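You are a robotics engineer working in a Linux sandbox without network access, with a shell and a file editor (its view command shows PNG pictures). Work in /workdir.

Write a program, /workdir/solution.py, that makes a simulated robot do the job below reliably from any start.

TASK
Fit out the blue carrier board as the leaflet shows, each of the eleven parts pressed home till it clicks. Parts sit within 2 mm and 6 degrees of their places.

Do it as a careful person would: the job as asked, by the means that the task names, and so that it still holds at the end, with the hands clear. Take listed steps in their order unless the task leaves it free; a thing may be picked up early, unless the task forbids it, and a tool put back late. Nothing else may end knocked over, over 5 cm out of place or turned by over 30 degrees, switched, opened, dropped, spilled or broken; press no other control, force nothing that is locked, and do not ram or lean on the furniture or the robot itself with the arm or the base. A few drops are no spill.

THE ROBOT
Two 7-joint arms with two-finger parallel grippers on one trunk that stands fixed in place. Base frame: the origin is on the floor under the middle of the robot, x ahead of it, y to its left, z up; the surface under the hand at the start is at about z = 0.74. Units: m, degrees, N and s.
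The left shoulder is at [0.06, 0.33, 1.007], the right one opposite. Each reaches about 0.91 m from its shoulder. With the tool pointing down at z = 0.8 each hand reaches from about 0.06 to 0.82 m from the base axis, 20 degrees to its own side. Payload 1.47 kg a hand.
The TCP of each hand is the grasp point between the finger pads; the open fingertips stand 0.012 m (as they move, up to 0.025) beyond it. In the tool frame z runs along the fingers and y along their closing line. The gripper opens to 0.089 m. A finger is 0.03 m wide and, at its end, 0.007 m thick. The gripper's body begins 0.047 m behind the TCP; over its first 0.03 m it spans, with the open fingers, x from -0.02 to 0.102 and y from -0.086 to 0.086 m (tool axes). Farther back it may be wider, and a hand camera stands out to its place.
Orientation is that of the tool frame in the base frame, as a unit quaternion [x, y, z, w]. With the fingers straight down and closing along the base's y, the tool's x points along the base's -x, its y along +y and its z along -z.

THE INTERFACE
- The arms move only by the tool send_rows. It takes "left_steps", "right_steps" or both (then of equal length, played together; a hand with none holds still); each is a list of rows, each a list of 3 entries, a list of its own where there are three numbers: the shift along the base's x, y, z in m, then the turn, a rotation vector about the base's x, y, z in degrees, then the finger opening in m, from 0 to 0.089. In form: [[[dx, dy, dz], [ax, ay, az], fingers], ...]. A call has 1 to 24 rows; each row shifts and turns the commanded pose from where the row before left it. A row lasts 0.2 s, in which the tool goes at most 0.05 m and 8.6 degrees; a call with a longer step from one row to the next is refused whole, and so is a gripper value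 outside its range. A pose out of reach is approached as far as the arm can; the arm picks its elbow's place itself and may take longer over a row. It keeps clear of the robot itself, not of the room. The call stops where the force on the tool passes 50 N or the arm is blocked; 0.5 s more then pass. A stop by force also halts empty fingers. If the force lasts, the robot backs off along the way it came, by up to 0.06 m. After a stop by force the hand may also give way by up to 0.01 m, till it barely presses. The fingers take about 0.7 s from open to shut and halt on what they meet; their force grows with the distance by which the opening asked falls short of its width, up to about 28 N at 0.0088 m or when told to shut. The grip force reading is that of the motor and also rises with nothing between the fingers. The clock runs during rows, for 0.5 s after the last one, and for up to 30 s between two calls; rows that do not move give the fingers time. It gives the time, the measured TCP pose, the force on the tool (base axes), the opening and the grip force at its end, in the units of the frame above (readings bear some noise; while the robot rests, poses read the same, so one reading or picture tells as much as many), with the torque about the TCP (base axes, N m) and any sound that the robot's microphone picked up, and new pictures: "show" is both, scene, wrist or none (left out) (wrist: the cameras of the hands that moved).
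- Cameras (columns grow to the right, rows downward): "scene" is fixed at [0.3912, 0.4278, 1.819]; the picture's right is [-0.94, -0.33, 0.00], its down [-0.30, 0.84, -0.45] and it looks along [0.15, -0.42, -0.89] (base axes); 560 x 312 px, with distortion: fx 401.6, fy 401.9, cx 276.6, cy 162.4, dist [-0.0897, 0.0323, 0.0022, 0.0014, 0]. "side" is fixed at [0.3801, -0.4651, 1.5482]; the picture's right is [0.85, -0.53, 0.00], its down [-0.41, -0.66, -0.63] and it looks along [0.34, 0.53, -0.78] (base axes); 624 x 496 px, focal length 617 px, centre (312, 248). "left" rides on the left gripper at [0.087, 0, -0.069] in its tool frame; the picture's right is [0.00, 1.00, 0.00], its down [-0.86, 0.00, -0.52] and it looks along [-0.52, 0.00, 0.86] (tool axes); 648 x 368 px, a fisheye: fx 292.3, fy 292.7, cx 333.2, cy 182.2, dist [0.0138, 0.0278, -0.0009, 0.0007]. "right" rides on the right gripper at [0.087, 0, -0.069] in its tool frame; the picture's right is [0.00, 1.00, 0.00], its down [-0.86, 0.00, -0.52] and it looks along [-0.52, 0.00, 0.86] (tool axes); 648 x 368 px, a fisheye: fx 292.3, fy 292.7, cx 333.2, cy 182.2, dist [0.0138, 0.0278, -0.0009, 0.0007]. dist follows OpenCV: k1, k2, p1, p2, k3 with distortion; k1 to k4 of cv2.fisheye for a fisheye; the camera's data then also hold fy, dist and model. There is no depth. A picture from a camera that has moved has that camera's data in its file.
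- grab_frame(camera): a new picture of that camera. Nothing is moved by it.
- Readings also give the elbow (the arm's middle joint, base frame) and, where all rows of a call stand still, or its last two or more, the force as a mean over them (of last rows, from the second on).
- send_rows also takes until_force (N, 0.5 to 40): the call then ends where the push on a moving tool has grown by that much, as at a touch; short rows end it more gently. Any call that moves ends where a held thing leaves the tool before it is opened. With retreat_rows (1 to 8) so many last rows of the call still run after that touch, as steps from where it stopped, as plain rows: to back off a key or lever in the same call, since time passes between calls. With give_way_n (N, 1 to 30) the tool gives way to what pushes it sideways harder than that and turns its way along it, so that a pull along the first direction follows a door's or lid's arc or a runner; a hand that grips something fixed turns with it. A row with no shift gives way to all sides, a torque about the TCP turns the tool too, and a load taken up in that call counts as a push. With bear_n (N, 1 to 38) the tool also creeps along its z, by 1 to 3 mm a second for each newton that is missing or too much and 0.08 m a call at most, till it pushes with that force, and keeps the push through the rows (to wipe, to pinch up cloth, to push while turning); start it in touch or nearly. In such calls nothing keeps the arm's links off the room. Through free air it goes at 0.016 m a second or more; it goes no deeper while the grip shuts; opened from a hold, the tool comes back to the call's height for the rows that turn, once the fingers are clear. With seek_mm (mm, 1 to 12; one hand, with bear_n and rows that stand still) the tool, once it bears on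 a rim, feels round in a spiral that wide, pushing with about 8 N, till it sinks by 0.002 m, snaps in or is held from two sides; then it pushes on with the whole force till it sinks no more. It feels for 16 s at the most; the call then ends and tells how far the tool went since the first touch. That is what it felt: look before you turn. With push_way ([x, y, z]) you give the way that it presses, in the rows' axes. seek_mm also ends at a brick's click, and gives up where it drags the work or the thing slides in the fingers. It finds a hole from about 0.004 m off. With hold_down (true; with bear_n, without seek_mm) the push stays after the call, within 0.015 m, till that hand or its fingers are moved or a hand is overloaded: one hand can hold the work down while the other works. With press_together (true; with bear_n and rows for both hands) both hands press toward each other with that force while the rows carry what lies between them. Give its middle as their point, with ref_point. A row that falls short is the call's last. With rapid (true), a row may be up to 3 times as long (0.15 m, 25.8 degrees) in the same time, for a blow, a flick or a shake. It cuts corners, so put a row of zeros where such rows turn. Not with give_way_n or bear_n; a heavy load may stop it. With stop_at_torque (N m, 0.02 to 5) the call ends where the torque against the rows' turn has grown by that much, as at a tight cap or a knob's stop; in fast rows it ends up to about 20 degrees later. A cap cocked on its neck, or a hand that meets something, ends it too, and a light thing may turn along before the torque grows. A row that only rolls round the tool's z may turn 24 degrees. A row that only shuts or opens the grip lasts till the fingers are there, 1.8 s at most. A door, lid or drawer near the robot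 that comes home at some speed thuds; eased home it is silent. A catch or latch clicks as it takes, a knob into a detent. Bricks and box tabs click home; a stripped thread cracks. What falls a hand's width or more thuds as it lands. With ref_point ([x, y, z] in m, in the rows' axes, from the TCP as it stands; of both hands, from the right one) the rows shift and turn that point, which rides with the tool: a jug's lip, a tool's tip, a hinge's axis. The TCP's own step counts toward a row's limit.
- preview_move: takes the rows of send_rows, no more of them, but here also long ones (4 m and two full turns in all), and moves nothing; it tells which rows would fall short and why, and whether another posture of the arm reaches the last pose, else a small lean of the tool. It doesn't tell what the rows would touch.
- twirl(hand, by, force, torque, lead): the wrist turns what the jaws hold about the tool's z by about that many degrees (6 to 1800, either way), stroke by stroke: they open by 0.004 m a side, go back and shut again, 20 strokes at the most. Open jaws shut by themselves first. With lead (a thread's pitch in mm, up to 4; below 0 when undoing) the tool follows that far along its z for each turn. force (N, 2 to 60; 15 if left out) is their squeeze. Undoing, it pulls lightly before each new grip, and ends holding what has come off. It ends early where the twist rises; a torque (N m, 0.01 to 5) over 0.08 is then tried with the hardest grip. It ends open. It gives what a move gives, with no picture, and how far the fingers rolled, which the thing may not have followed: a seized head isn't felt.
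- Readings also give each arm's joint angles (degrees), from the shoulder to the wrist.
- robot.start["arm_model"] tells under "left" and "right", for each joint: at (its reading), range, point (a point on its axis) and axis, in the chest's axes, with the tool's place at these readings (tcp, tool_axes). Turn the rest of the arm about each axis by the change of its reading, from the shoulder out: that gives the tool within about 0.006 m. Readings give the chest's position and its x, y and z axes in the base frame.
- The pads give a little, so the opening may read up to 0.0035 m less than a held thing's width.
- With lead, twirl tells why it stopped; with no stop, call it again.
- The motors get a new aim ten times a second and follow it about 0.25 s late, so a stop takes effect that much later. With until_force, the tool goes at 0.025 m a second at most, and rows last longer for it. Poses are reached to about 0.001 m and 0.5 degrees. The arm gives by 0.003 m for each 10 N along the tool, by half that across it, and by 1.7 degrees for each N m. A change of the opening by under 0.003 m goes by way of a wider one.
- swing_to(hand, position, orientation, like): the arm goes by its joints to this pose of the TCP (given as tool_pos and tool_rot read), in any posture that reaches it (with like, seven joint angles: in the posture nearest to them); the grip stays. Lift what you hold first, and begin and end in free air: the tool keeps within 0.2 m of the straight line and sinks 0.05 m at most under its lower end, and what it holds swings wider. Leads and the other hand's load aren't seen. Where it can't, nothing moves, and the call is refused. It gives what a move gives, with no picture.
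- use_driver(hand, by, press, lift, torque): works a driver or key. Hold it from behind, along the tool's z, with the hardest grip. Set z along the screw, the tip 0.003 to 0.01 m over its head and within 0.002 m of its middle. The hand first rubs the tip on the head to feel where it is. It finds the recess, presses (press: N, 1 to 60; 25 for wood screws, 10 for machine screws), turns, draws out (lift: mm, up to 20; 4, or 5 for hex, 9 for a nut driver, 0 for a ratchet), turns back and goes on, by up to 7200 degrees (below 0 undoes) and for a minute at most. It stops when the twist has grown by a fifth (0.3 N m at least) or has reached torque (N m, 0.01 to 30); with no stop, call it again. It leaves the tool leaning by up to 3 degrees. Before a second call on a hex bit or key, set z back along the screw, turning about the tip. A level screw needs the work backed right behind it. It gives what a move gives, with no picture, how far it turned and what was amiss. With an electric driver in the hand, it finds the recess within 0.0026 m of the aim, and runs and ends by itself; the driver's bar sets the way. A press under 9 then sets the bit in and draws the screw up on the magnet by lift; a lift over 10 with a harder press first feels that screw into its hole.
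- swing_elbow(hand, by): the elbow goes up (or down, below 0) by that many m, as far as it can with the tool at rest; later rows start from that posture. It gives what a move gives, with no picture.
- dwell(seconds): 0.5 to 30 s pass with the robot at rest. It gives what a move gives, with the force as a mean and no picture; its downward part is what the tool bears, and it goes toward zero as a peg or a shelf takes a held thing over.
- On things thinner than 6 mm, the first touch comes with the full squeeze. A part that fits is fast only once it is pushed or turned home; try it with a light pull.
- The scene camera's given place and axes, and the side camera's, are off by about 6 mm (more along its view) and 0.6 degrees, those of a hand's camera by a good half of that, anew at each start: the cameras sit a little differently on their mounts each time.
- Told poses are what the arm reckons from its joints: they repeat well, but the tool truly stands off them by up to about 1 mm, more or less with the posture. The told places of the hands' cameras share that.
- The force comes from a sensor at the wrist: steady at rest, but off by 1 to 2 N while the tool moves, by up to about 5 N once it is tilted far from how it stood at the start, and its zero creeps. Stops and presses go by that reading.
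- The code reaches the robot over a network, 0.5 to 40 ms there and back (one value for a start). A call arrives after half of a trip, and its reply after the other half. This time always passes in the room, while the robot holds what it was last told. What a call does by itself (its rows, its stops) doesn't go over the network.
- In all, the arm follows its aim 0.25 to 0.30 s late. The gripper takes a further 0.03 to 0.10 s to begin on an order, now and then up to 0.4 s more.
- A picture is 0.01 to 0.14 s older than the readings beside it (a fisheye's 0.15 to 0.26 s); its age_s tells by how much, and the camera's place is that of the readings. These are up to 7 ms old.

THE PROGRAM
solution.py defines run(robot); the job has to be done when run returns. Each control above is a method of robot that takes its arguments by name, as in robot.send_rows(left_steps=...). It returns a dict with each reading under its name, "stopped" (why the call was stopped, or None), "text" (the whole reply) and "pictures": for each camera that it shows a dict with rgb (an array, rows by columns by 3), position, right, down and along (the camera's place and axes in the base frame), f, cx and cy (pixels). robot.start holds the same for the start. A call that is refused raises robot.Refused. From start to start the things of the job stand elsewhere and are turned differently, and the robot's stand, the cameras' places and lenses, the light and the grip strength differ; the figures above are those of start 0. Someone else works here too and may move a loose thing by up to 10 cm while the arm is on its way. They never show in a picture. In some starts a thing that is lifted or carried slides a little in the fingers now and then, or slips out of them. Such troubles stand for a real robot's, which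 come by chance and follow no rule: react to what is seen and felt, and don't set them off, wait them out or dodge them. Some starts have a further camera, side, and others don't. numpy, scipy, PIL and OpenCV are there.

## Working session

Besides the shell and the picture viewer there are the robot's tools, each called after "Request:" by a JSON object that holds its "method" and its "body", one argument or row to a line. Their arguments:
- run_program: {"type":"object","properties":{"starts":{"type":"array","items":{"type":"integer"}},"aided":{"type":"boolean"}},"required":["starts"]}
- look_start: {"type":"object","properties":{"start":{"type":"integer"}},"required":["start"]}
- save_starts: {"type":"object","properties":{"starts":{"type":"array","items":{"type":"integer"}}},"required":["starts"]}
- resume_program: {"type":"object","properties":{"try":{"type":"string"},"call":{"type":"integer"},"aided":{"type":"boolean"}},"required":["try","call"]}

Start 0 reads:
t: 0.0
left_tool_pos: [0.3453, 0.611, 1.0115]
left_tool_rot: [-0.001, 1.0, 0.0, 0.0]
left_wrist_force: [0.0, 0.0, 0.0]
left_torque: [0.0, 0.0, 0.0]
left_grip_width: 0.0887
left_grasp_force: 0.0
left_joint angles: [-41.0, -14.8, -3.2, 124.9, -0.8, 69.8, 136.2]
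left_elbow: [0.0402, 0.316, 1.304]
right_tool_pos: [0.4219, -0.1904, 1.0207]
right_tool_rot: [0.0, 1.0, 0.0, 0.0]
right_wrist_force: [0.0, 0.0, 0.0]
right_torque: [0.0, 0.0, 0.0]
right_grip_width: 0.0887
right_grasp_force: 0.0
right_joint angles: [81.0, -29.3, -49.4, 124.9, -22.5, 76.2, -138.9]
right_elbow: [0.0821, -0.4479, 1.2791]
chest position: [-0.0001, -0.0001, 1.007]
chest axes: [[1.0, 0.0004, 0.0], [-0.0004, 1.0, 0.0], [0.0, 0.0, 1.0]]
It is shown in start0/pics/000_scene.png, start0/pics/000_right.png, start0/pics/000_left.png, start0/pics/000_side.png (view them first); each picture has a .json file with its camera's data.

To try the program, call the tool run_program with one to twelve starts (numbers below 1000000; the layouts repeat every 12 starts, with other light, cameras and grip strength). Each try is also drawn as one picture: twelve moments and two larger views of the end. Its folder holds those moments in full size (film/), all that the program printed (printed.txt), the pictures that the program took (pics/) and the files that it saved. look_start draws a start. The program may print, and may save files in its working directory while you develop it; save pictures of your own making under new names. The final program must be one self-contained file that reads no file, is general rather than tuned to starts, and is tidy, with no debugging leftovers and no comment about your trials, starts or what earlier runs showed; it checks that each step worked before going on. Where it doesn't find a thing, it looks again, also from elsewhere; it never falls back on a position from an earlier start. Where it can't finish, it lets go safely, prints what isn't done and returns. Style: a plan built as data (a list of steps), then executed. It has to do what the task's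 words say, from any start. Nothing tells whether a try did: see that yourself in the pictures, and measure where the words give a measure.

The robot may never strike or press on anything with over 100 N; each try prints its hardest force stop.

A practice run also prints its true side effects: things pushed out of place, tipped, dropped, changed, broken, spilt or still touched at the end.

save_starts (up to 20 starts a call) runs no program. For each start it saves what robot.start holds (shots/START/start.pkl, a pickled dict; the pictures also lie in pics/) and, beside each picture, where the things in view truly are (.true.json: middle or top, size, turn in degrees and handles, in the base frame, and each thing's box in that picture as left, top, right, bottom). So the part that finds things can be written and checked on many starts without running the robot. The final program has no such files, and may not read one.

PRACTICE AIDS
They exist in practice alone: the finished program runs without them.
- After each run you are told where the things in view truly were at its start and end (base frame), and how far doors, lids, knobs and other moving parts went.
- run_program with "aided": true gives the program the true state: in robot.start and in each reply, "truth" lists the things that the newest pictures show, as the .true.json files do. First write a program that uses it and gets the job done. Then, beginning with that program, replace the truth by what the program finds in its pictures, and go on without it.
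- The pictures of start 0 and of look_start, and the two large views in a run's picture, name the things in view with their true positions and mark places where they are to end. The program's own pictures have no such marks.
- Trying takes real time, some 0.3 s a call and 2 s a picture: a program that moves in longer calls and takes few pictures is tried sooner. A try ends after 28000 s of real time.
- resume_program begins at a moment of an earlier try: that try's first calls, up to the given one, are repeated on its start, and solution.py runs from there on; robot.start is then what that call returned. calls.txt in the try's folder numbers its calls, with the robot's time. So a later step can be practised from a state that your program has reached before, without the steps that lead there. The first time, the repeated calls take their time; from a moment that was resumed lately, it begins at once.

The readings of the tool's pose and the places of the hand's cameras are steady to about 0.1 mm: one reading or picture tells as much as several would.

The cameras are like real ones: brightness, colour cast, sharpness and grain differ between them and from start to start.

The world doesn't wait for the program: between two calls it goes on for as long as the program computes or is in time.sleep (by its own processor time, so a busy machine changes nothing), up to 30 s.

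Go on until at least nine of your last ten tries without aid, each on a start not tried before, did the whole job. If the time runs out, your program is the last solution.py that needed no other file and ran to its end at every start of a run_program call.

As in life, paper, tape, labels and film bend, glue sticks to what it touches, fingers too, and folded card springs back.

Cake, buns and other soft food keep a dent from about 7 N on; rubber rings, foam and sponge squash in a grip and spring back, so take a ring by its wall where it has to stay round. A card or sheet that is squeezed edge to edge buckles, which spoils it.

```bash
cd /workdir; ls -laR . | head -50; cat start0/pics/*.json; nproc; free -g; python3 -c "import cv2, scipy, numpy; print(cv2.__version__, scipy.__version__, numpy.__version__)"
```

```text
.:
total 16
drwxr-xr-x  4 agent agent 4096 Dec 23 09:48 .
drwxr-xr-x 22 root  root  4096 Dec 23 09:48 ..
drwxr-xr-x  2 agent agent 4096 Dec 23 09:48 pics
drwxr-xr-x  3 agent agent 4096 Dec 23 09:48 start0

./pics:
total 8
drwxr-xr-x 2 agent agent 4096 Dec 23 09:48 .
drwxr-xr-x 4 agent agent 4096 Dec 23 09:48 ..

./start0:
total 12
drwxr-xr-x 3 agent agent 4096 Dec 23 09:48 .
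drwxr-xr-x 4 agent agent 4096 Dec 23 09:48 ..
drwxr-xr-x 2 agent agent 4096 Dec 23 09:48 pics

./start0/pics:
total 1472
drwxr-xr-x 2 agent agent   4096 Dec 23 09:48 .
drwxr-xr-x 3 agent agent   4096 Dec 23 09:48 ..
-rw-r--r-- 1 agent agent    267 Jan  1  1970 000_left.json
-rw-r--r-- 1 agent agent 297383 Jan  1  1970 000_left.png
-rw-r--r-- 1 agent agent    270 Jan  1  1970 000_right.json
-rw-r--r-- 1 agent agent 382745 Jan  1  1970 000_right.png
-rw-r--r-- 1 agent agent    275 Jan  1  1970 000_scene.json
-rw-r--r-- 1 agent agent 306014 Jan  1  1970 000_scene.png
-rw-r--r-- 1 agent agent    199 Jan  1  1970 000_side.json
-rw-r--r-- 1 agent agent 490518 Jan  1  1970 000_side.png
{"position": [0.2581, 0.6107, 1.0806], "right": [-0.0007, 1.0, 0.0001], "down": [0.856, 0.0005, 0.517], "along": [0.517, 0.0004, -0.856], "f": 292.3, "cx": 333.2, "cy": 182.2, "fy": 292.7, "dist": [0.0138, 0.0278, -0.0009, 0.0007], "model": "fisheye", "age_s": 0.226}{"position": [0.336, -0.1897, 1.09], "right": [-0.0004, 1.0, 0.0008], "down": [0.8564, -0.0001, 0.5165], "along": [0.5165, 0.0008, -0.8564], "f": 292.3, "cx": 333.2, "cy": 182.2, "fy": 292.7, "dist": [0.0138, 0.0278, -0.0009, 0.0007], "model": "fisheye", "age_s": 0.181}{"position": [0.3912, 0.4278, 1.819], "right": [-0.943, -0.3328, 0.0], "down": [-0.2977, 0.8437, -0.4468], "along": [0.1487, -0.4213, -0.8946], "f": 401.6, "cx": 276.6, "cy": 162.4, "fy": 401.9, "dist": [-0.0897, 0.0323, 0.0022, 0.0014, 0], "model": "radial", "age_s": 0.032}{"position": [0.3801, -0.4651, 1.5482], "right": [0.8469, -0.5317, 0.0], "down": [-0.4124, -0.6569, -0.6312], "along": [0.3356, 0.5345, -0.7757], "f": 616.6, "cx": 312.0, "cy": 248.0, "age_s": 0.023}2
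               total        used        free      shared  buff/cache   available
Mem:               3           0           3           0           0           3
Swap:              0           0           0
4.12.0 1.16.1 2.3.5
```

View /workdir/start0/pics/000_scene.png

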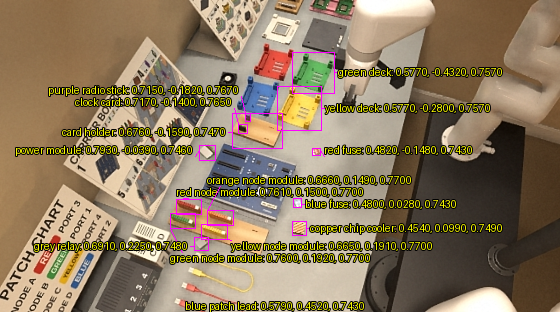

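View /workdir/start0/pics/000_right.png

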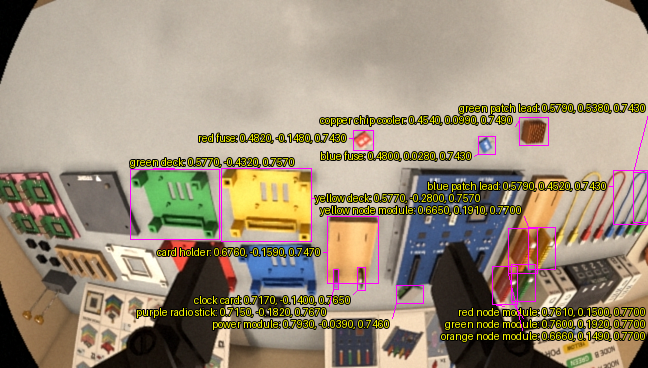

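View /workdir/start0/pics/000_left.png

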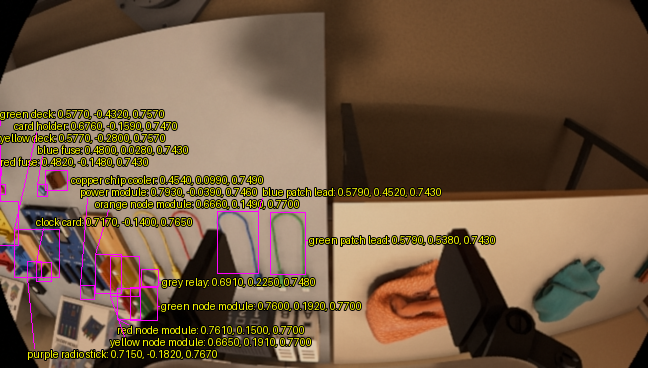

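View /workdir/start0/pics/000_side.png

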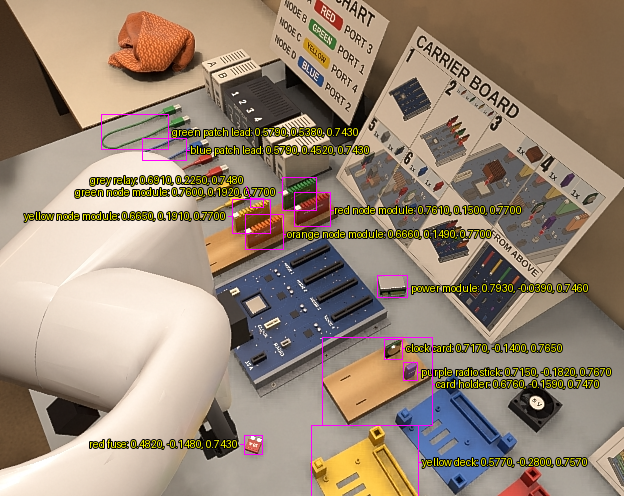

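Request:
{"method": "save_starts", "body": {
  "starts": [0,1,2,3,4,5,6,7,8,9,10,11]
}}

```text
shots/0: start.pkl, pics/000_scene.true.json, pics/000_right.true.json, pics/000_left.true.json, pics/000_side.true.json
shots/1: start.pkl, pics/000_scene.true.json, pics/000_right.true.json, pics/000_left.true.json, pics/000_side.true.json
shots/2: start.pkl, pics/000_scene.true.json, pics/000_right.true.json, pics/000_left.true.json, pics/000_side.true.json
shots/3: start.pkl, pics/000_scene.true.json, pics/000_right.true.json, pics/000_left.true.json, pics/000_side.true.json
shots/4: start.pkl, pics/000_scene.true.json, pics/000_right.true.json, pics/000_left.true.json, pics/000_side.true.json
shots/5: start.pkl, pics/000_scene.true.json, pics/000_right.true.json, pics/000_left.true.json, pics/000_side.true.json
shots/6: start.pkl, pics/000_scene.true.json, pics/000_right.true.json, pics/000_left.true.json, pics/000_side.true.json
shots/7: start.pkl, pics/000_scene.true.json, pics/000_right.true.json, pics/000_left.true.json, pics/000_side.true.json
shots/8: start.pkl, pics/000_scene.true.json, pics/000_right.true.json, pics/000_left.true.json, pics/000_side.true.json
shots/9: start.pkl, pics/000_scene.true.json, pics/000_right.true.json, pics/000_left.true.json, pics/000_side.true.json
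shots/10: start.pkl, pics/000_scene.true.json, pics/000_right.true.json, pics/000_left.true.json, pics/000_side.true.json
shots/11: start.pkl, pics/000_scene.true.json, pics/000_right.true.json, pics/000_left.true.json, pics/000_side.true.json
```

```bash
cd /workdir; ls shots/0 shots/0/pics; cat shots/0/pics/000_side.true.json; echo; cat shots/0/pics/000_scene.true.json; python3 -c "
import pickle
d=pickle.load(open('shots/0/start.pkl','rb'))
for k,v in d.items():
    if k=='pictures':
        for c,p in v.items(): print(c,{a:(b if a!='rgb' else b.shape) for a,b in p.items()})
    else: print(k,':',v)
"
```

```text
shots/0:
pics
start.pkl

shots/0/pics:
000_left.json
000_left.png
000_left.true.json
000_right.json
000_right.png
000_right.true.json
000_scene.json
000_scene.png
000_scene.true.json
000_side.json
000_side.png
000_side.true.json
{"time_s": 0.0, "things": [{"name": "red node module", "centre": [0.761, 0.15, 0.77], "size": [0.008, 0.066, 0.047], "yaw": -89.0, "tilt": 0, "foot_top_z": [0.747, 0.794], "box": [294, 192, 330, 226]}, {"name": "yellow node module", "centre": [0.665, 0.191, 0.77], "size": [0.008, 0.066, 0.047], "yaw": -89.0, "tilt": 0, "foot_top_z": [0.747, 0.794], "box": [232, 199, 270, 233]}, {"name": "green node module", "centre": [0.76, 0.192, 0.77], "size": [0.008, 0.066, 0.047], "yaw": -89.0, "tilt": 0, "foot_top_z": [0.747, 0.794], "box": [282, 177, 316, 210]}, {"name": "orange node module", "centre": [0.666, 0.149, 0.77], "size": [0.008, 0.066, 0.047], "yaw": -89.0, "tilt": 0, "foot_top_z": [0.747, 0.794], "box": [245, 214, 283, 249]}, {"name": "clock card", "centre": [0.717, -0.14, 0.765], "size": [0.007, 0.026, 0.034], "yaw": -93.0, "tilt": 0, "foot_top_z": [0.748, 0.782], "box": [384, 339, 402, 359]}, {"name": "purple radio stick", "centre":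 [0.715, -0.182, 0.767], "size": [0.008, 0.016, 0.039], "yaw": -93.0, "tilt": 0, "foot_top_z": [0.747, 0.786], "box": [403, 362, 417, 380]}, {"name": "power module", "centre": [0.793, -0.039, 0.746], "size": [0.012, 0.042, 0.037], "yaw": 66.0, "tilt": 90, "foot_top_z": [0.74, 0.752], "box": [377, 275, 407, 297]}, {"name": "grey relay", "centre": [0.691, 0.225, 0.748], "size": [0.016, 0.023, 0.033], "yaw": 64.0, "tilt": 90, "foot_top_z": [0.74, 0.756], "box": [250, 198, 263, 207]}, {"name": "red fuse", "centre": [0.482, -0.148, 0.743], "size": [0.006, 0.019, 0.022], "yaw": -141.0, "tilt": 88, "foot_top_z": [0.739, 0.746], "box": [244, 435, 262, 454]}, {"name": "blue fuse", "centre": [0.48, 0.028, 0.743], "size": [0.006, 0.019, 0.022], "yaw": -51.0, "tilt": 88, "foot_top_z": [0.739, 0.746]}, {"name": "copper chip cooler", "centre": [0.454, 0.099, 0.749], "size": [0.03, 0.03, 0.018], "yaw": -173.0, "tilt": 0, "foot_top_z": [0.74, 0.758]}, {"name": "yellow deck", "centre": [0.577, -0.28, 0.757], "size": [0.12, 0.104, 0.034], "yaw": -93.0, "tilt": 0, "foot_top_z": [0.74, 0.774], "box": [311, 425, 418, 496]}, {"name": "green patch lead", "centre": [0.579, 0.538, 0.743], "corners": [[0.525, 0.554, 0.742], [0.527, 0.523, 0.742], [0.648, 0.516, 0.746], [0.648, 0.559, 0.746]], "top_z": 0.746, "box": [101, 114, 168, 149]}, {"name": "card holder", "centre": [0.676, -0.159, 0.747], "size": [0.072, 0.14, 0.014], "yaw": -93.0, "tilt": 0, "foot_top_z": [0.74, 0.754], "box": [322, 337, 432, 425]}, {"name": "blue patch lead", "centre": [0.579, 0.452, 0.743], "corners": [[0.524, 0.464, 0.742], [0.528, 0.432, 0.742], [0.648, 0.431, 0.746], [0.648, 0.474, 0.746]], "top_z": 0.746, "box": [142, 138, 186, 160]}, {"name": "green deck", "centre": [0.577, -0.432, 0.757], "size": [0.12, 0.104, 0.034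], "yaw": -92.0, "tilt": 0, "foot_top_z": [0.74, 0.774]}]}
{"time_s": 0.0, "things": [{"name": "red node module", "centre": [0.761, 0.15, 0.77], "size": [0.008, 0.066, 0.047], "yaw": -89.0, "tilt": 0, "foot_top_z": [0.747, 0.794], "box": [176, 199, 201, 214]}, {"name": "yellow node module", "centre": [0.665, 0.191, 0.77], "size": [0.008, 0.066, 0.047], "yaw": -89.0, "tilt": 0, "foot_top_z": [0.747, 0.794], "box": [201, 224, 227, 239]}, {"name": "green node module", "centre": [0.76, 0.192, 0.77], "size": [0.008, 0.066, 0.047], "yaw": -89.0, "tilt": 0, "foot_top_z": [0.747, 0.794], "box": [170, 213, 195, 228]}, {"name": "orange node module", "centre": [0.666, 0.149, 0.77], "size": [0.008, 0.066, 0.047], "yaw": -89.0, "tilt": 0, "foot_top_z": [0.747, 0.794], "box": [207, 210, 233, 225]}, {"name": "clock card", "centre": [0.717, -0.14, 0.765], "size": [0.007, 0.026, 0.034], "yaw": -93.0, "tilt": 0, "foot_top_z": [0.748, 0.782], "box": [238, 124, 247, 133]}, {"name": "purple radio stick", "centre": [0.715, -0.182, 0.767], "size": [0.008, 0.016, 0.039], "yaw": -93.0, "tilt": 0, "foot_top_z": [0.747, 0.786], "box": [245, 113, 250, 121]}, {"name": "power module", "centre": [0.793, -0.039, 0.746], "size": [0.012, 0.042, 0.037], "yaw": 66.0, "tilt": 90, "foot_top_z": [0.74, 0.752], "box": [199, 145, 215, 160]}, {"name": "grey relay", "centre": [0.691, 0.225, 0.748], "size": [0.016, 0.023, 0.033], "yaw": 64.0, "tilt": 90, "foot_top_z": [0.74, 0.756], "box": [194, 237, 208, 250]}, {"name": "red fuse", "centre": [0.482, -0.148, 0.743], "size": [0.006, 0.019, 0.022], "yaw": -141.0, "tilt": 88, "foot_top_z": [0.739, 0.746], "box": [312, 148, 320, 155]}, {"name": "blue fuse", "centre": [0.48, 0.028, 0.743], "size": [0.006, 0.019, 0.022], "yaw": -51.0, "tilt": 88, "foot_top_z": [0.739, 0.746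], "box": [293, 198, 301, 207]}, {"name": "copper chip cooler", "centre": [0.454, 0.099, 0.749], "size": [0.03, 0.03, 0.018], "yaw": -173.0, "tilt": 0, "foot_top_z": [0.74, 0.758], "box": [292, 221, 306, 235]}, {"name": "yellow deck", "centre": [0.577, -0.28, 0.757], "size": [0.12, 0.104, 0.034], "yaw": -93.0, "tilt": 0, "foot_top_z": [0.74, 0.774], "box": [277, 86, 321, 130]}, {"name": "green patch lead", "centre": [0.579, 0.538, 0.743], "corners": [[0.525, 0.554, 0.742], [0.527, 0.523, 0.742], [0.648, 0.516, 0.746], [0.648, 0.559, 0.746]], "top_z": 0.746}, {"name": "card holder", "centre": [0.676, -0.159, 0.747], "size": [0.072, 0.14, 0.014], "yaw": -93.0, "tilt": 0, "foot_top_z": [0.74, 0.754], "box": [232, 113, 282, 148]}, {"name": "blue patch lead", "centre": [0.579, 0.452, 0.743], "corners": [[0.524, 0.464, 0.742], [0.528, 0.432, 0.742], [0.648, 0.431, 0.746], [0.648, 0.474, 0.746]], "top_z": 0.746, "box": [185, 323, 210, 332]}, {"name": "green deck", "centre": [0.577, -0.432, 0.757], "size": [0.12, 0.104, 0.034], "yaw": -92.0, "tilt": 0, "foot_top_z": [0.74, 0.774], "box": [292, 52, 334, 93]}]}stopped : None
text : t: 0.0
left_tool_pos: [0.3453, 0.611, 1.0115]
left_tool_rot: [-0.001, 1.0, 0.0, 0.0]
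left_wrist_force: [0.0, 0.0, 0.0]
left_torque: [0.0, 0.0, 0.0]
left_grip_width: 0.0887
left_grasp_force: 0.0
left_joint angles: [-41.0, -14.8, -3.2, 124.9, -0.8, 69.8, 136.2]
left_elbow: [0.0402, 0.316, 1.304]
right_tool_pos: [0.4219, -0.1904, 1.0207]
right_tool_rot: [0.0, 1.0, 0.0, 0.0]
right_wrist_force: [0.0, 0.0, 0.0]
right_torque: [0.0, 0.0, 0.0]
right_grip_width: 0.0887
right_grasp_force: 0.0
right_joint angles: [81.0, -29.3, -49.4, 124.9, -22.5, 76.2, -138.9]
right_elbow: [0.0821, -0.4479, 1.2791]
chest position: [-0.0001, -0.0001, 1.007]
chest axes: [[1.0, 0.0004, 0.0], [-0.0004, 1.0, 0.0], [0.0, 0.0, 1.0]]
t : 0.0
left_tool_pos : [0.3453, 0.611, 1.0115]
left_tool_rot : [-0.001, 1.0, 0.0, 0.0]
left_wrist_force : [0.0, 0.0, 0.0]
left_torque : [0.0, 0.0, 0.0]
left_grip_width : 0.0887
left_grasp_force : 0.0
left_joint angles : [-41.0, -14.8, -3.2, 124.9, -0.8, 69.8, 136.2]
left_elbow : [0.0402, 0.316, 1.304]
right_tool_pos : [0.4219, -0.1904, 1.0207]
right_tool_rot : [0.0, 1.0, 0.0, 0.0]
right_wrist_force : [0.0, 0.0, 0.0]
right_torque : [0.0, 0.0, 0.0]
right_grip_width : 0.0887
right_grasp_force : 0.0
right_joint angles : [81.0, -29.3, -49.4, 124.9, -22.5, 76.2, -138.9]
right_elbow : [0.0821, -0.4479, 1.2791]
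chest position : [-0.0001, -0.0001, 1.007]
chest axes : [[1.0, 0.0004, 0.0], [-0.0004, 1.0, 0.0], [0.0, 0.0, 1.0]]
scene {'position': array([0.3912, 0.4278, 1.819 ]), 'right': array([-0.943 , -0.3328,  0.    ]), 'down': array([-0.2977,  0.8437, -0.4468]), 'along': array([ 0.1487, -0.4213, -0.8946]), 'f': 401.6, 'cx': 276.6, 'cy': 162.4, 'fy': 401.9, 'dist': array([-0.0897,  0.0323,  0.0022,  0.0014,  0.    ]), 'model': 'radial', 'age_s': 0.032, 'rgb': (312, 560, 3)}
right {'position': array([ 0.336 , -0.1897,  1.09  ]), 'right': array([-4.e-04,  1.e+00,  8.e-04]), 'down': array([ 8.564e-01, -1.000e-04,  5.165e-01]), 'along': array([ 5.165e-01,  8.000e-04, -8.564e-01]), 'f': 292.3, 'cx': 333.2, 'cy': 182.2, 'fy': 292.7, 'dist': array([ 0.0138,  0.0278, -0.0009,  0.0007]), 'model': 'fisheye', 'age_s': 0.181, 'rgb': (368, 648, 3)}
left {'position': array([0.2581, 0.6107, 1.0806]), 'right': array([-7.e-04,  1.e+00,  1.e-04]), 'down': array([8.56e-01, 5.00e-04, 5.17e-01]), 'along': array([ 5.17e-01,  4.00e-04, -8.56e-01]), 'f': 292.3, 'cx': 333.2, 'cy': 182.2, 'fy': 292.7, 'dist': array([ 0.0138,  0.0278, -0.0009,  0.0007]), 'model': 'fisheye', 'age_s': 0.226, 'rgb': (368, 648, 3)}
side {'position': array([ 0.3801, -0.4651,  1.5482]), 'right': array([ 0.8469, -0.5317,  0.    ]), 'down': array([-0.4124, -0.6569, -0.6312]), 'along': array([ 0.3356,  0.5345, -0.7757]), 'f': 616.6, 'cx': 312.0, 'cy': 248.0, 'age_s': 0.023, 'rgb': (496, 624, 3)}
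arm_model : {'left': {'at': [-41.03, -14.76, -3.16, 124.93, -0.83, 69.78, 136.23], 'range': [[-175.0, 175.0], [-116.0, 118.0], [-175.0, 175.0], [-3.0, 181.0], [-175.0, 175.0], [-95.0, 178.0], [-175.0, 175.0]], 'point': [[0.06, 0.33, 0.0], [0.06, 0.33, 0.0], [0.0037, 0.281, 0.2833], [0.04, 0.3165, 0.2967], [0.2906, 0.5583, 0.2512], [0.2906, 0.5583, 0.2512], [0.3455, 0.6109, 0.1542]], 'axis': [[0.0, 0.0, -1.0], [-0.6565, 0.7543, 0.0], [0.1922, 0.1672, -0.967], [-0.6958, 0.7181, -0.0141], [-0.6774, -0.6496, 0.3451], [-0.6923, 0.7217, -0.0005], [-0.0007, 0.0, 1.0]], 'slides': [False, False, False, False, False, False, False], 'tcp': [0.3456, 0.6109, 0.0045], 'tool_axes': [[-1.0, -0.0007, -0.0008], [-0.0007, 1.0, 0.0], [0.0007, 0.0, -1.0]]}, 'right': {'at': [80.99, -29.27, -49.38, 124.89, -22.45, 76.2, -138.9], 'range': [[-175.0, 175.0], [-116.0, 118.0], [-175.0, 175.0], [-3.0, 181.0], [-175.0, 175.0], [-95.0, 178.0], [-175.0, 175.0]], 'point': [[0.06, -0.33, 0.0], [0.06, -0.33, 0.0], [0.0376, -0.4715, 0.2556], [0.0816, -0.4483, 0.2723], [0.3645, -0.2406, 0.2604], [0.3645, -0.2406, 0.2604], [0.4218, -0.1906, 0.1635]], 'axis': [[0.0, 0.0, 1.0], [-0.9877, 0.1566, 0.0], [-0.0766, -0.4829, 0.8723], [-0.5393, 0.7559, 0.3711], [0.7317, 0.6388, -0.2378], [-0.6576, 0.7534, 0.0001], [0.0005, 0.0006, -1.0]], 'slides': [False, False, False, False, False, False, False], 'tcp': [0.4219, -0.1905, 0.0137], 'tool_axes': [[-1.0, -0.0004, -0.0005], [-0.0004, 1.0, 0.0006], [0.0005, 0.0006, -1.0]]}}
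```

```bash
cd /workdir; python3 -c "
import pickle, json, glob
for s in range(12):
    d=pickle.load(open(f'shots/{s}/start.pkl','rb'))
    print('== start',s, d['left_tool_pos'], d['right_tool_pos'], d['chest position'], d['chest axes'][0], {c:(p['rgb'].shape,p['f']) for c,p in d['pictures'].items()})
    T={}
    for f in glob.glob(f'shots/{s}/pics/*.true.json'):
        for t in json.load(open(f))['things']: T[t['name']]=t
    for n in sorted(T):
        t=T[n]
        if 'lead' in n: continue
        print('   ',n,t.get('centre'),t.get('size'),t.get('yaw'),t.get('tilt'),t.get('foot_top_z'))
"
```

```text
== start 0 [0.3453, 0.611, 1.0115] [0.4219, -0.1904, 1.0207] [-0.0001, -0.0001, 1.007] [1.0, 0.0004, 0.0] {'scene': ((312, 560, 3), 401.6), 'right': ((368, 648, 3), 292.3), 'left': ((368, 648, 3), 292.3), 'side': ((496, 624, 3), 616.6)}
    blue fuse [0.48, 0.028, 0.743] [0.006, 0.019, 0.022] -51.0 88 [0.739, 0.746]
    card holder [0.676, -0.159, 0.747] [0.072, 0.14, 0.014] -93.0 0 [0.74, 0.754]
    clock card [0.717, -0.14, 0.765] [0.007, 0.026, 0.034] -93.0 0 [0.748, 0.782]
    copper chip cooler [0.454, 0.099, 0.749] [0.03, 0.03, 0.018] -173.0 0 [0.74, 0.758]
    green deck [0.577, -0.432, 0.757] [0.12, 0.104, 0.034] -92.0 0 [0.74, 0.774]
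    green node module [0.76, 0.192, 0.77] [0.008, 0.066, 0.047] -89.0 0 [0.747, 0.794]
    grey relay [0.691, 0.225, 0.748] [0.016, 0.023, 0.033] 64.0 90 [0.74, 0.756]
    orange node module [0.666, 0.149, 0.77] [0.008, 0.066, 0.047] -89.0 0 [0.747, 0.794]
    power module [0.793, -0.039, 0.746] [0.012, 0.042, 0.037] 66.0 90 [0.74, 0.752]
    purple radio stick [0.715, -0.182, 0.767] [0.008, 0.016, 0.039] -93.0 0 [0.747, 0.786]
    red fuse [0.482, -0.148, 0.743] [0.006, 0.019, 0.022] -141.0 88 [0.739, 0.746]
    red node module [0.761, 0.15, 0.77] [0.008, 0.066, 0.047] -89.0 0 [0.747, 0.794]
    yellow deck [0.577, -0.28, 0.757] [0.12, 0.104, 0.034] -93.0 0 [0.74, 0.774]
    yellow node module [0.665, 0.191, 0.77] [0.008, 0.066, 0.047] -89.0 0 [0.747, 0.794]
== start 1 [0.4705, 0.6431, 0.9924] [0.4247, -0.1848, 1.0786] [-0.0, -0.0001, 1.0069] [1.0, 0.0004, 0.0] {'scene': ((312, 560, 3), 401.6), 'right': ((368, 648, 3), 292.3), 'left': ((368, 648, 3), 292.3), 'side': ((496, 624, 3), 681.4)}
    blue fuse [0.548, -0.188, 0.743] [0.006, 0.019, 0.022] -123.0 88 [0.739, 0.746]
    blue patch plug [0.671, 0.424, 0.746] [0.014, 0.012, 0.048] -90.0 90 [0.74, 0.752]
    clock card [0.714, -0.185, 0.765] [0.007, 0.026, 0.034] -92.0 0 [0.748, 0.782]
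    copper chip cooler [0.438, -0.117, 0.749] [0.03, 0.03, 0.018] -58.0 0 [0.74, 0.758]
    green node module [0.781, 0.134, 0.77] [0.008, 0.066, 0.047] -92.0 0 [0.747, 0.794]
    green patch plug [0.671, 0.466, 0.746] [0.014, 0.012, 0.048] -90.0 90 [0.74, 0.752]
    grey relay [0.475, -0.001, 0.748] [0.016, 0.023, 0.033] 140.0 90 [0.74, 0.756]
    orange node module [0.685, 0.096, 0.77] [0.008, 0.066, 0.047] -92.0 0 [0.747, 0.794]
    power module [0.498, -0.09, 0.746] [0.012, 0.042, 0.037] 5.0 90 [0.74, 0.752]
    purple radio stick [0.713, -0.227, 0.767] [0.008, 0.016, 0.039] -92.0 0 [0.747, 0.786]
    red fuse [0.454, -0.221, 0.743] [0.006, 0.019, 0.022] -2.0 88 [0.739, 0.746]
    red node module [0.78, 0.092, 0.77] [0.008, 0.066, 0.047] -92.0 0 [0.747, 0.794]
    yellow node module [0.687, 0.138, 0.77] [0.008, 0.066, 0.047] -92.0 0 [0.747, 0.794]
== start 2 [0.4368, 0.2306, 0.9993] [0.4369, -0.153, 1.0098] [-0.0001, -0.0, 1.0069] [1.0, 0.0004, 0.0] {'scene': ((312, 560, 3), 401.6), 'right': ((368, 648, 3), 292.3), 'left': ((368, 648, 3), 292.3), 'side': ((496, 624, 3), 592.3)}
    blue fuse [0.523, 0.115, 0.745] [0.006, 0.019, 0.022] -90.0 102 [0.74, 0.751]
    card holder [0.613, -0.153, 0.747] [0.072, 0.14, 0.014] -92.0 0 [0.74, 0.754]
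    clock card [0.654, -0.133, 0.765] [0.007, 0.026, 0.034] -92.0 0 [0.748, 0.782]
    copper chip cooler [0.743, -0.05, 0.749] [0.03, 0.03, 0.018] 156.0 0 [0.74, 0.758]
    green node module [0.729, 0.192, 0.77] [0.008, 0.066, 0.047] -91.0 0 [0.747, 0.794]
    grey relay [0.405, -0.046, 0.748] [0.016, 0.023, 0.033] -118.0 90 [0.74, 0.756]
    orange node module [0.634, 0.151, 0.77] [0.008, 0.066, 0.047] -91.0 0 [0.747, 0.794]
    power module [0.435, 0.096, 0.746] [0.012, 0.042, 0.037] 41.0 90 [0.74, 0.752]
    purple radio stick [0.653, -0.175, 0.767] [0.008, 0.016, 0.039] -92.0 0 [0.747, 0.786]
    red fuse [0.501, -0.165, 0.743] [0.006, 0.019, 0.022] 87.0 88 [0.739, 0.746]
    red node module [0.729, 0.15, 0.77] [0.008, 0.066, 0.047] -91.0 0 [0.747, 0.794]
    yellow deck [0.527, -0.28, 0.757] [0.12, 0.104, 0.034] -93.0 0 [0.74, 0.774]
    yellow node module [0.634, 0.193, 0.77] [0.008, 0.066, 0.047] -91.0 0 [0.747, 0.794]
    yellow patch plug [0.621, 0.261, 0.746] [0.014, 0.012, 0.048] -90.0 90 [0.74, 0.752]
== start 3 [0.3372, 0.6186, 1.0043] [0.3735, -0.1181, 1.0818] [-0.0001, -0.0002, 1.0069] [1.0, 0.0004, 0.0] {'scene': ((312, 560, 3), 401.6), 'right': ((368, 648, 3), 292.3), 'left': ((368, 648, 3), 292.3), 'side': ((496, 624, 3), 681.4)}
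    blue fuse [0.446, 0.12, 0.743] [0.006, 0.019, 0.022] 159.0 88 [0.739, 0.746]
    clock card [0.65, -0.132, 0.765] [0.007, 0.026, 0.034] -85.0 0 [0.748, 0.782]
    copper chip cooler [0.374, 0.05, 0.749] [0.03, 0.03, 0.018] -164.0 0 [0.74, 0.758]
    green node module [0.706, 0.208, 0.77] [0.008, 0.066, 0.047] -88.0 0 [0.747, 0.794]
    green patch plug [0.621, 0.516, 0.746] [0.014, 0.012, 0.048] -90.0 90 [0.74, 0.752]
    grey relay [0.4, 0.124, 0.748] [0.016, 0.023, 0.033] -107.0 90 [0.74, 0.756]
    orange node module [0.612, 0.164, 0.77] [0.008, 0.066, 0.047] -88.0 0 [0.747, 0.794]
    power module [0.749, 0.037, 0.746] [0.012, 0.042, 0.037] 53.0 90 [0.74, 0.752]
    purple radio stick [0.654, -0.174, 0.767] [0.008, 0.016, 0.039] -85.0 0 [0.747, 0.786]
    red fuse [0.414, -0.109, 0.743] [0.006, 0.019, 0.022] -88.0 88 [0.739, 0.746]
    red node module [0.707, 0.166, 0.77] [0.008, 0.066, 0.047] -88.0 0 [0.747, 0.794]
    yellow deck [0.527, -0.28, 0.757] [0.12, 0.104, 0.034] -93.0 0 [0.74, 0.774]
    yellow node module [0.611, 0.206, 0.77] [0.008, 0.066, 0.047] -88.0 0 [0.747, 0.794]
== start 4 [0.3175, 0.6365, 1.0933] [0.3691, -0.1313, 1.0749] [-0.0002, 0.0, 1.0069] [1.0, 0.0004, 0.0] {'scene': ((312, 560, 3), 401.6), 'right': ((368, 648, 3), 292.3), 'left': ((368, 648, 3), 292.3), 'side': ((496, 624, 3), 681.4)}
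    blue fuse [0.455, 0.031, 0.743] [0.006, 0.019, 0.022] -4.0 88 [0.739, 0.746]
    card holder [0.639, -0.103, 0.747] [0.072, 0.14, 0.014] -86.0 0 [0.74, 0.754]
    clock card [0.677, -0.08, 0.765] [0.007, 0.026, 0.034] -86.0 0 [0.748, 0.782]
    copper chip cooler [0.392, -0.015, 0.749] [0.03, 0.03, 0.018] 109.0 0 [0.74, 0.758]
    green deck [0.527, -0.382, 0.757] [0.12, 0.104, 0.034] -92.0 0 [0.74, 0.774]
    green node module [0.722, 0.239, 0.77] [0.008, 0.066, 0.047] -92.0 0 [0.747, 0.794]
    grey relay [0.727, 0.047, 0.748] [0.016, 0.023, 0.033] 163.0 90 [0.74, 0.756]
    orange node module [0.625, 0.201, 0.77] [0.008, 0.066, 0.047] -92.0 0 [0.747, 0.794]
    power module [0.402, 0.117, 0.746] [0.012, 0.042, 0.037] -176.0 90 [0.74, 0.752]
    purple radio stick [0.68, -0.121, 0.767] [0.008, 0.016, 0.039] -86.0 0 [0.747, 0.786]
    red fuse [0.716, 0.004, 0.743] [0.006, 0.019, 0.022] -27.0 88 [0.739, 0.746]
    red node module [0.72, 0.197, 0.77] [0.008, 0.066, 0.047] -92.0 0 [0.747, 0.794]
    yellow deck [0.527, -0.23, 0.757] [0.12, 0.104, 0.034] -93.0 0 [0.74, 0.774]
    yellow node module [0.627, 0.243, 0.77] [0.008, 0.066, 0.047] -92.0 0 [0.747, 0.794]
== start 5 [0.376, 0.1098, 1.0853] [0.4043, -0.2257, 1.0588] [-0.0, 0.0, 1.0069] [1.0, 0.0004, 0.0] {'scene': ((312, 560, 3), 392.4), 'right': ((368, 648, 3), 292.3), 'left': ((368, 648, 3), 292.3), 'side': ((496, 624, 3), 538.9)}
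    blue fuse [0.738, -0.078, 0.743] [0.006, 0.019, 0.022] 151.0 88 [0.739, 0.746]
    card holder [0.63, -0.256, 0.747] [0.072, 0.14, 0.014] -87.0 0 [0.74, 0.754]
    clock card [0.669, -0.233, 0.765] [0.007, 0.026, 0.034] -87.0 0 [0.748, 0.782]
    copper chip cooler [0.433, -0.057, 0.749] [0.03, 0.03, 0.018] -113.0 0 [0.74, 0.758]
    green node module [0.717, 0.095, 0.77] [0.008, 0.066, 0.047] -90.0 0 [0.747, 0.794]
    grey relay [0.35, -0.014, 0.748] [0.016, 0.023, 0.033] 105.0 90 [0.74, 0.756]
    module holder [0.624, 0.074, 0.747] [0.072, 0.275, 0.014] -90.0 0 [0.74, 0.754]
    orange node module [0.622, 0.053, 0.77] [0.008, 0.066, 0.047] -90.0 0 [0.747, 0.794]
    power module [0.585, 0.022, 0.752] [0.012, 0.042, 0.037] -90.0 62 [0.738, 0.766]
    purple radio stick [0.671, -0.274, 0.767] [0.008, 0.016, 0.039] -87.0 0 [0.747, 0.786]
    red fuse [0.396, -0.253, 0.743] [0.006, 0.019, 0.022] 23.0 88 [0.739, 0.746]
    red node module [0.717, 0.053, 0.77] [0.008, 0.066, 0.047] -90.0 0 [0.747, 0.794]
    yellow deck [0.527, -0.38, 0.757] [0.12, 0.104, 0.034] -93.0 0 [0.74, 0.774]
    yellow node module [0.622, 0.095, 0.77] [0.008, 0.066, 0.047] -90.0 0 [0.747, 0.794]
== start 6 [0.4488, 0.6695, 1.0333] [0.4926, -0.231, 1.0055] [-0.0001, -0.0001, 1.007] [1.0, 0.0004, 0.0] {'scene': ((312, 560, 3), 350.8), 'right': ((368, 648, 3), 292.3), 'left': ((368, 648, 3), 292.3), 'side': ((496, 624, 3), 681.4)}
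    blue deck [0.667, -0.33, 0.757] [0.12, 0.104, 0.034] -87.0 0 [0.74, 0.774]
    blue fuse [0.385, -0.257, 0.743] [0.006, 0.019, 0.022] 135.0 88 [0.739, 0.746]
    card holder [0.686, -0.199, 0.747] [0.072, 0.14, 0.014] -81.0 0 [0.74, 0.754]
    clock card [0.722, -0.172, 0.765] [0.007, 0.026, 0.034] -81.0 0 [0.748, 0.782]
    copper chip cooler [0.746, -0.024, 0.749] [0.03, 0.03, 0.018] 18.0 0 [0.74, 0.758]
    green deck [0.527, -0.482, 0.757] [0.12, 0.104, 0.034] -92.0 0 [0.74, 0.774]
    green node module [0.718, 0.152, 0.77] [0.008, 0.066, 0.047] -91.0 0 [0.747, 0.794]
    grey relay [0.73, 0.035, 0.748] [0.016, 0.023, 0.033] 35.0 90 [0.74, 0.756]
    orange node module [0.622, 0.113, 0.77] [0.008, 0.066, 0.047] -91.0 0 [0.747, 0.794]
    power module [0.418, 0.047, 0.746] [0.012, 0.042, 0.037] -97.0 90 [0.74, 0.752]
    purple radio stick [0.729, -0.213, 0.767] [0.008, 0.016, 0.039] -81.0 0 [0.747, 0.786]
    red fuse [0.381, -0.212, 0.743] [0.006, 0.019, 0.022] 98.0 88 [0.739, 0.746]
    red node module [0.717, 0.11, 0.77] [0.008, 0.066, 0.047] -91.0 0 [0.747, 0.794]
    yellow deck [0.527, -0.33, 0.757] [0.12, 0.104, 0.034] -93.0 0 [0.74, 0.774]
    yellow node module [0.623, 0.155, 0.77] [0.008, 0.066, 0.047] -91.0 0 [0.747, 0.794]
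== start 7 [0.4151, 0.2043, 1.0626] [0.4724, -0.1922, 0.9874] [-0.0001, 0.0, 1.007] [1.0, 0.0004, 0.0] {'scene': ((312, 560, 3), 320.0), 'right': ((368, 648, 3), 292.3), 'left': ((368, 648, 3), 292.3), 'side': ((496, 624, 3), 681.4)}
    blue deck [0.667, -0.28, 0.757] [0.12, 0.104, 0.034] -87.0 0 [0.74, 0.774]
    blue fuse [0.749, -0.079, 0.743] [0.006, 0.019, 0.022] 60.0 88 [0.739, 0.746]
    card holder [0.586, -0.163, 0.747] [0.072, 0.14, 0.014] -91.0 0 [0.74, 0.754]
    clock card [0.626, -0.143, 0.765] [0.007, 0.026, 0.034] -91.0 0 [0.748, 0.782]
    copper chip cooler [0.428, -0.19, 0.749] [0.03, 0.03, 0.018] 7.0 0 [0.74, 0.758]
    green deck [0.527, -0.432, 0.757] [0.12, 0.104, 0.034] -92.0 0 [0.74, 0.774]
    green node module [0.689, 0.204, 0.77] [0.008, 0.066, 0.047] -84.0 0 [0.747, 0.794]
    grey relay [0.435, 0.082, 0.748] [0.016, 0.023, 0.033] -6.0 90 [0.74, 0.756]
    orange node module [0.599, 0.153, 0.77] [0.008, 0.066, 0.047] -84.0 0 [0.747, 0.794]
    power module [0.738, 0.055, 0.746] [0.012, 0.042, 0.037] 155.0 90 [0.74, 0.752]
    purple radio stick [0.625, -0.184, 0.767] [0.008, 0.016, 0.039] -91.0 0 [0.747, 0.786]
    red fuse [0.46, -0.026, 0.743] [0.006, 0.019, 0.022] 53.0 88 [0.739, 0.746]
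    red node module [0.694, 0.162, 0.77] [0.008, 0.066, 0.047] -84.0 0 [0.747, 0.794]
    yellow deck [0.527, -0.28, 0.757] [0.12, 0.104, 0.034] -93.0 0 [0.74, 0.774]
    yellow node module [0.595, 0.195, 0.77] [0.008, 0.066, 0.047] -84.0 0 [0.747, 0.794]
== start 8 [0.4655, 0.2622, 1.0242] [0.4692, -0.2257, 0.9869] [0.0, 0.0, 1.007] [1.0, 0.0004, 0.0] {'scene': ((312, 560, 3), 401.6), 'right': ((368, 648, 3), 292.3), 'left': ((368, 648, 3), 292.3), 'side': ((496, 624, 3), 681.4)}
    blue fuse [0.387, -0.084, 0.743] [0.006, 0.019, 0.022] -14.0 88 [0.739, 0.746]
    card holder [0.594, -0.207, 0.747] [0.072, 0.14, 0.014] -98.0 0 [0.74, 0.754]
    clock card [0.637, -0.192, 0.765] [0.007, 0.026, 0.034] -98.0 0 [0.748, 0.782]
    copper chip cooler [0.383, 0.049, 0.749] [0.03, 0.03, 0.018] -21.0 0 [0.74, 0.758]
    green node module [0.717, 0.145, 0.77] [0.008, 0.066, 0.047] -90.0 0 [0.747, 0.794]
    grey relay [0.437, 0.025, 0.748] [0.016, 0.023, 0.033] 132.0 90 [0.74, 0.756]
    orange node module [0.622, 0.103, 0.77] [0.008, 0.066, 0.047] -90.0 0 [0.747, 0.794]
    power module [0.416, 0.126, 0.746] [0.012, 0.042, 0.037] -17.0 90 [0.74, 0.752]
    purple radio stick [0.631, -0.233, 0.767] [0.008, 0.016, 0.039] -98.0 0 [0.747, 0.786]
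    red fuse [0.411, -0.141, 0.743] [0.006, 0.019, 0.022] 59.0 88 [0.739, 0.746]
    red node module [0.717, 0.103, 0.77] [0.008, 0.066, 0.047] -90.0 0 [0.747, 0.794]
    yellow deck [0.527, -0.33, 0.757] [0.12, 0.104, 0.034] -93.0 0 [0.74, 0.774]
    yellow node module [0.622, 0.145, 0.77] [0.008, 0.066, 0.047] -90.0 0 [0.747, 0.794]
    yellow patch plug [0.621, 0.254, 0.746] [0.014, 0.012, 0.048] -90.0 90 [0.74, 0.752]
== start 9 [0.4514, 0.1026, 1.0381] [0.4029, -0.2271, 1.045] [0.0, 0.0001, 1.0071] [1.0, 0.0004, 0.0] {'scene': ((312, 560, 3), 401.6), 'right': ((368, 648, 3), 292.3), 'left': ((368, 648, 3), 292.3), 'side': ((496, 624, 3), 681.4)}
    blue fuse [0.731, -0.199, 0.743] [0.006, 0.019, 0.022] 97.0 88 [0.739, 0.746]
    card holder [0.607, -0.209, 0.747] [0.072, 0.14, 0.014] -92.0 0 [0.74, 0.754]
    clock card [0.648, -0.19, 0.765] [0.007, 0.026, 0.034] -92.0 0 [0.748, 0.782]
    copper chip cooler [0.492, -0.187, 0.749] [0.03, 0.03, 0.018] -35.0 0 [0.74, 0.758]
    green node module [0.702, 0.145, 0.77] [0.008, 0.066, 0.047] -89.0 0 [0.747, 0.794]
    grey relay [0.402, -0.005, 0.748] [0.016, 0.023, 0.033] -42.0 90 [0.74, 0.756]
    module holder [0.61, 0.123, 0.747] [0.072, 0.275, 0.014] -89.0 0 [0.74, 0.754]
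    orange node module [0.607, 0.102, 0.77] [0.008, 0.066, 0.047] -89.0 0 [0.747, 0.794]
    power module [0.403, -0.066, 0.746] [0.012, 0.042, 0.037] 8.0 90 [0.74, 0.752]
    purple radio stick [0.647, -0.231, 0.767] [0.008, 0.016, 0.039] -92.0 0 [0.747, 0.786]
    red fuse [0.734, -0.137, 0.743] [0.006, 0.019, 0.022] -110.0 88 [0.739, 0.746]
    red node module [0.702, 0.103, 0.77] [0.008, 0.066, 0.047] -89.0 0 [0.747, 0.794]
    yellow deck [0.527, -0.33, 0.757] [0.12, 0.104, 0.034] -93.0 0 [0.74, 0.774]
    yellow node module [0.607, 0.144, 0.77] [0.008, 0.066, 0.047] -89.0 0 [0.747, 0.794]
    yellow patch plug [0.621, 0.211, 0.746] [0.014, 0.012, 0.048] -90.0 90 [0.74, 0.752]
== start 10 [0.4341, 0.1588, 0.993] [0.5305, -0.3018, 1.0044] [-0.0001, -0.0002, 1.007] [1.0, 0.0004, 0.0] {'scene': ((312, 560, 3), 401.6), 'right': ((368, 648, 3), 292.3), 'left': ((368, 648, 3), 292.3), 'side': ((496, 624, 3), 681.4)}
    blue deck [0.667, -0.33, 0.757] [0.12, 0.104, 0.034] -87.0 0 [0.74, 0.774]
    blue fuse [0.744, -0.236, 0.743] [0.006, 0.019, 0.022] 38.0 88 [0.739, 0.746]
    card holder [0.629, -0.202, 0.747] [0.072, 0.14, 0.014] -85.0 0 [0.74, 0.754]
    clock card [0.667, -0.178, 0.765] [0.007, 0.026, 0.034] -85.0 0 [0.748, 0.782]
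    copper chip cooler [0.46, -0.226, 0.749] [0.03, 0.03, 0.018] -4.0 0 [0.74, 0.758]
    green node module [0.709, 0.137, 0.77] [0.008, 0.066, 0.047] -91.0 0 [0.747, 0.794]
    grey relay [0.402, -0.073, 0.748] [0.016, 0.023, 0.033] -56.0 90 [0.74, 0.756]
    module holder [0.617, 0.117, 0.747] [0.072, 0.275, 0.014] -91.0 0 [0.74, 0.754]
    orange node module [0.614, 0.096, 0.77] [0.008, 0.066, 0.047] -91.0 0 [0.747, 0.794]
    power module [0.424, 0.066, 0.746] [0.012, 0.042, 0.037] 19.0 90 [0.74, 0.752]
    purple radio stick [0.671, -0.22, 0.767] [0.008, 0.016, 0.039] -85.0 0 [0.747, 0.786]
    red fuse [0.549, -0.232, 0.743] [0.006, 0.019, 0.022] -129.0 88 [0.739, 0.746]
    red node module [0.709, 0.095, 0.77] [0.008, 0.066, 0.047] -91.0 0 [0.747, 0.794]
    yellow deck [0.527, -0.33, 0.757] [0.12, 0.104, 0.034] -93.0 0 [0.74, 0.774]
    yellow node module [0.614, 0.138, 0.77] [0.008, 0.066, 0.047] -91.0 0 [0.747, 0.794]
== start 11 [0.4769, 0.2759, 0.9988] [0.4174, -0.1988, 1.052] [0.0001, 0.0, 1.007] [1.0, 0.0004, 0.0] {'scene': ((312, 560, 3), 317.1), 'right': ((368, 648, 3), 292.3), 'left': ((368, 648, 3), 292.3), 'side': ((496, 624, 3), 555.3)}
    blue fuse [0.767, -0.067, 0.743] [0.006, 0.019, 0.022] 122.0 88 [0.739, 0.746]
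    clock card [0.714, -0.184, 0.765] [0.007, 0.026, 0.034] -90.0 0 [0.748, 0.782]
    copper chip cooler [0.428, -0.093, 0.749] [0.03, 0.03, 0.018] 178.0 0 [0.74, 0.758]
    green node module [0.717, 0.145, 0.77] [0.008, 0.066, 0.047] -90.0 0 [0.747, 0.794]
    grey relay [0.419, 0.064, 0.748] [0.016, 0.023, 0.033] 150.0 90 [0.74, 0.756]
    orange node module [0.622, 0.103, 0.77] [0.008, 0.066, 0.047] -90.0 0 [0.747, 0.794]
    power module [0.666, 0.195, 0.75] [0.012, 0.042, 0.037] -75.0 68 [0.737, 0.762]
    purple radio stick [0.714, -0.226, 0.767] [0.008, 0.016, 0.039] -90.0 0 [0.747, 0.786]
    red fuse [0.414, -0.005, 0.743] [0.006, 0.019, 0.022] 10.0 88 [0.739, 0.746]
    red node module [0.717, 0.103, 0.77] [0.008, 0.066, 0.047] -90.0 0 [0.747, 0.794]
    red patch plug [0.621, 0.296, 0.746] [0.014, 0.012, 0.048] -90.0 90 [0.74, 0.752]
    yellow node module [0.622, 0.145, 0.77] [0.008, 0.066, 0.047] -90.0 0 [0.747, 0.794]
    yellow patch plug [0.621, 0.254, 0.746] [0.014, 0.012, 0.048] -90.0 90 [0.74, 0.752]
```

```bash
cd /workdir; mkdir -p v; python3 -c "
import cv2, numpy as np
ims=[cv2.imread(f'shots/{s}/pics/000_side.png') for s in range(12)]
print([i.shape for i in ims])
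ims=[cv2.resize(i,(624,496)) for i in ims]
cv2.imwrite('v/sides.png',np.vstack([np.hstack(ims[i*3:i*3+3]) for i in range(4)]))
ims=[cv2.imread(f'shots/{s}/pics/000_scene.png') for s in range(12)]
print([i.shape for i in ims])
ims=[cv2.resize(i,(560,312)) for i in ims]
cv2.imwrite('v/scenes.png',np.vstack([np.hstack(ims[i*3:i*3+3]) for i in range(4)]))
i=cv2.imread('shots/0/pics/000_side.png')
cv2.imwrite('v/side0.png',cv2.resize(i[0:400,200:624],None,fx=3.5,fy=3.5,interpolation=cv2.INTER_CUBIC))
"
```

```text
[(496, 624, 3), (496, 624, 3), (496, 624, 3), (496, 624, 3), (496, 624, 3), (496, 624, 3), (496, 624, 3), (496, 624, 3), (496, 624, 3), (496, 624, 3), (496, 624, 3), (496, 624, 3)]
[(312, 560, 3), (312, 560, 3), (312, 560, 3), (312, 560, 3), (312, 560, 3), (312, 560, 3), (312, 560, 3), (312, 560, 3), (312, 560, 3), (312, 560, 3), (312, 560, 3), (312, 560, 3)]
```

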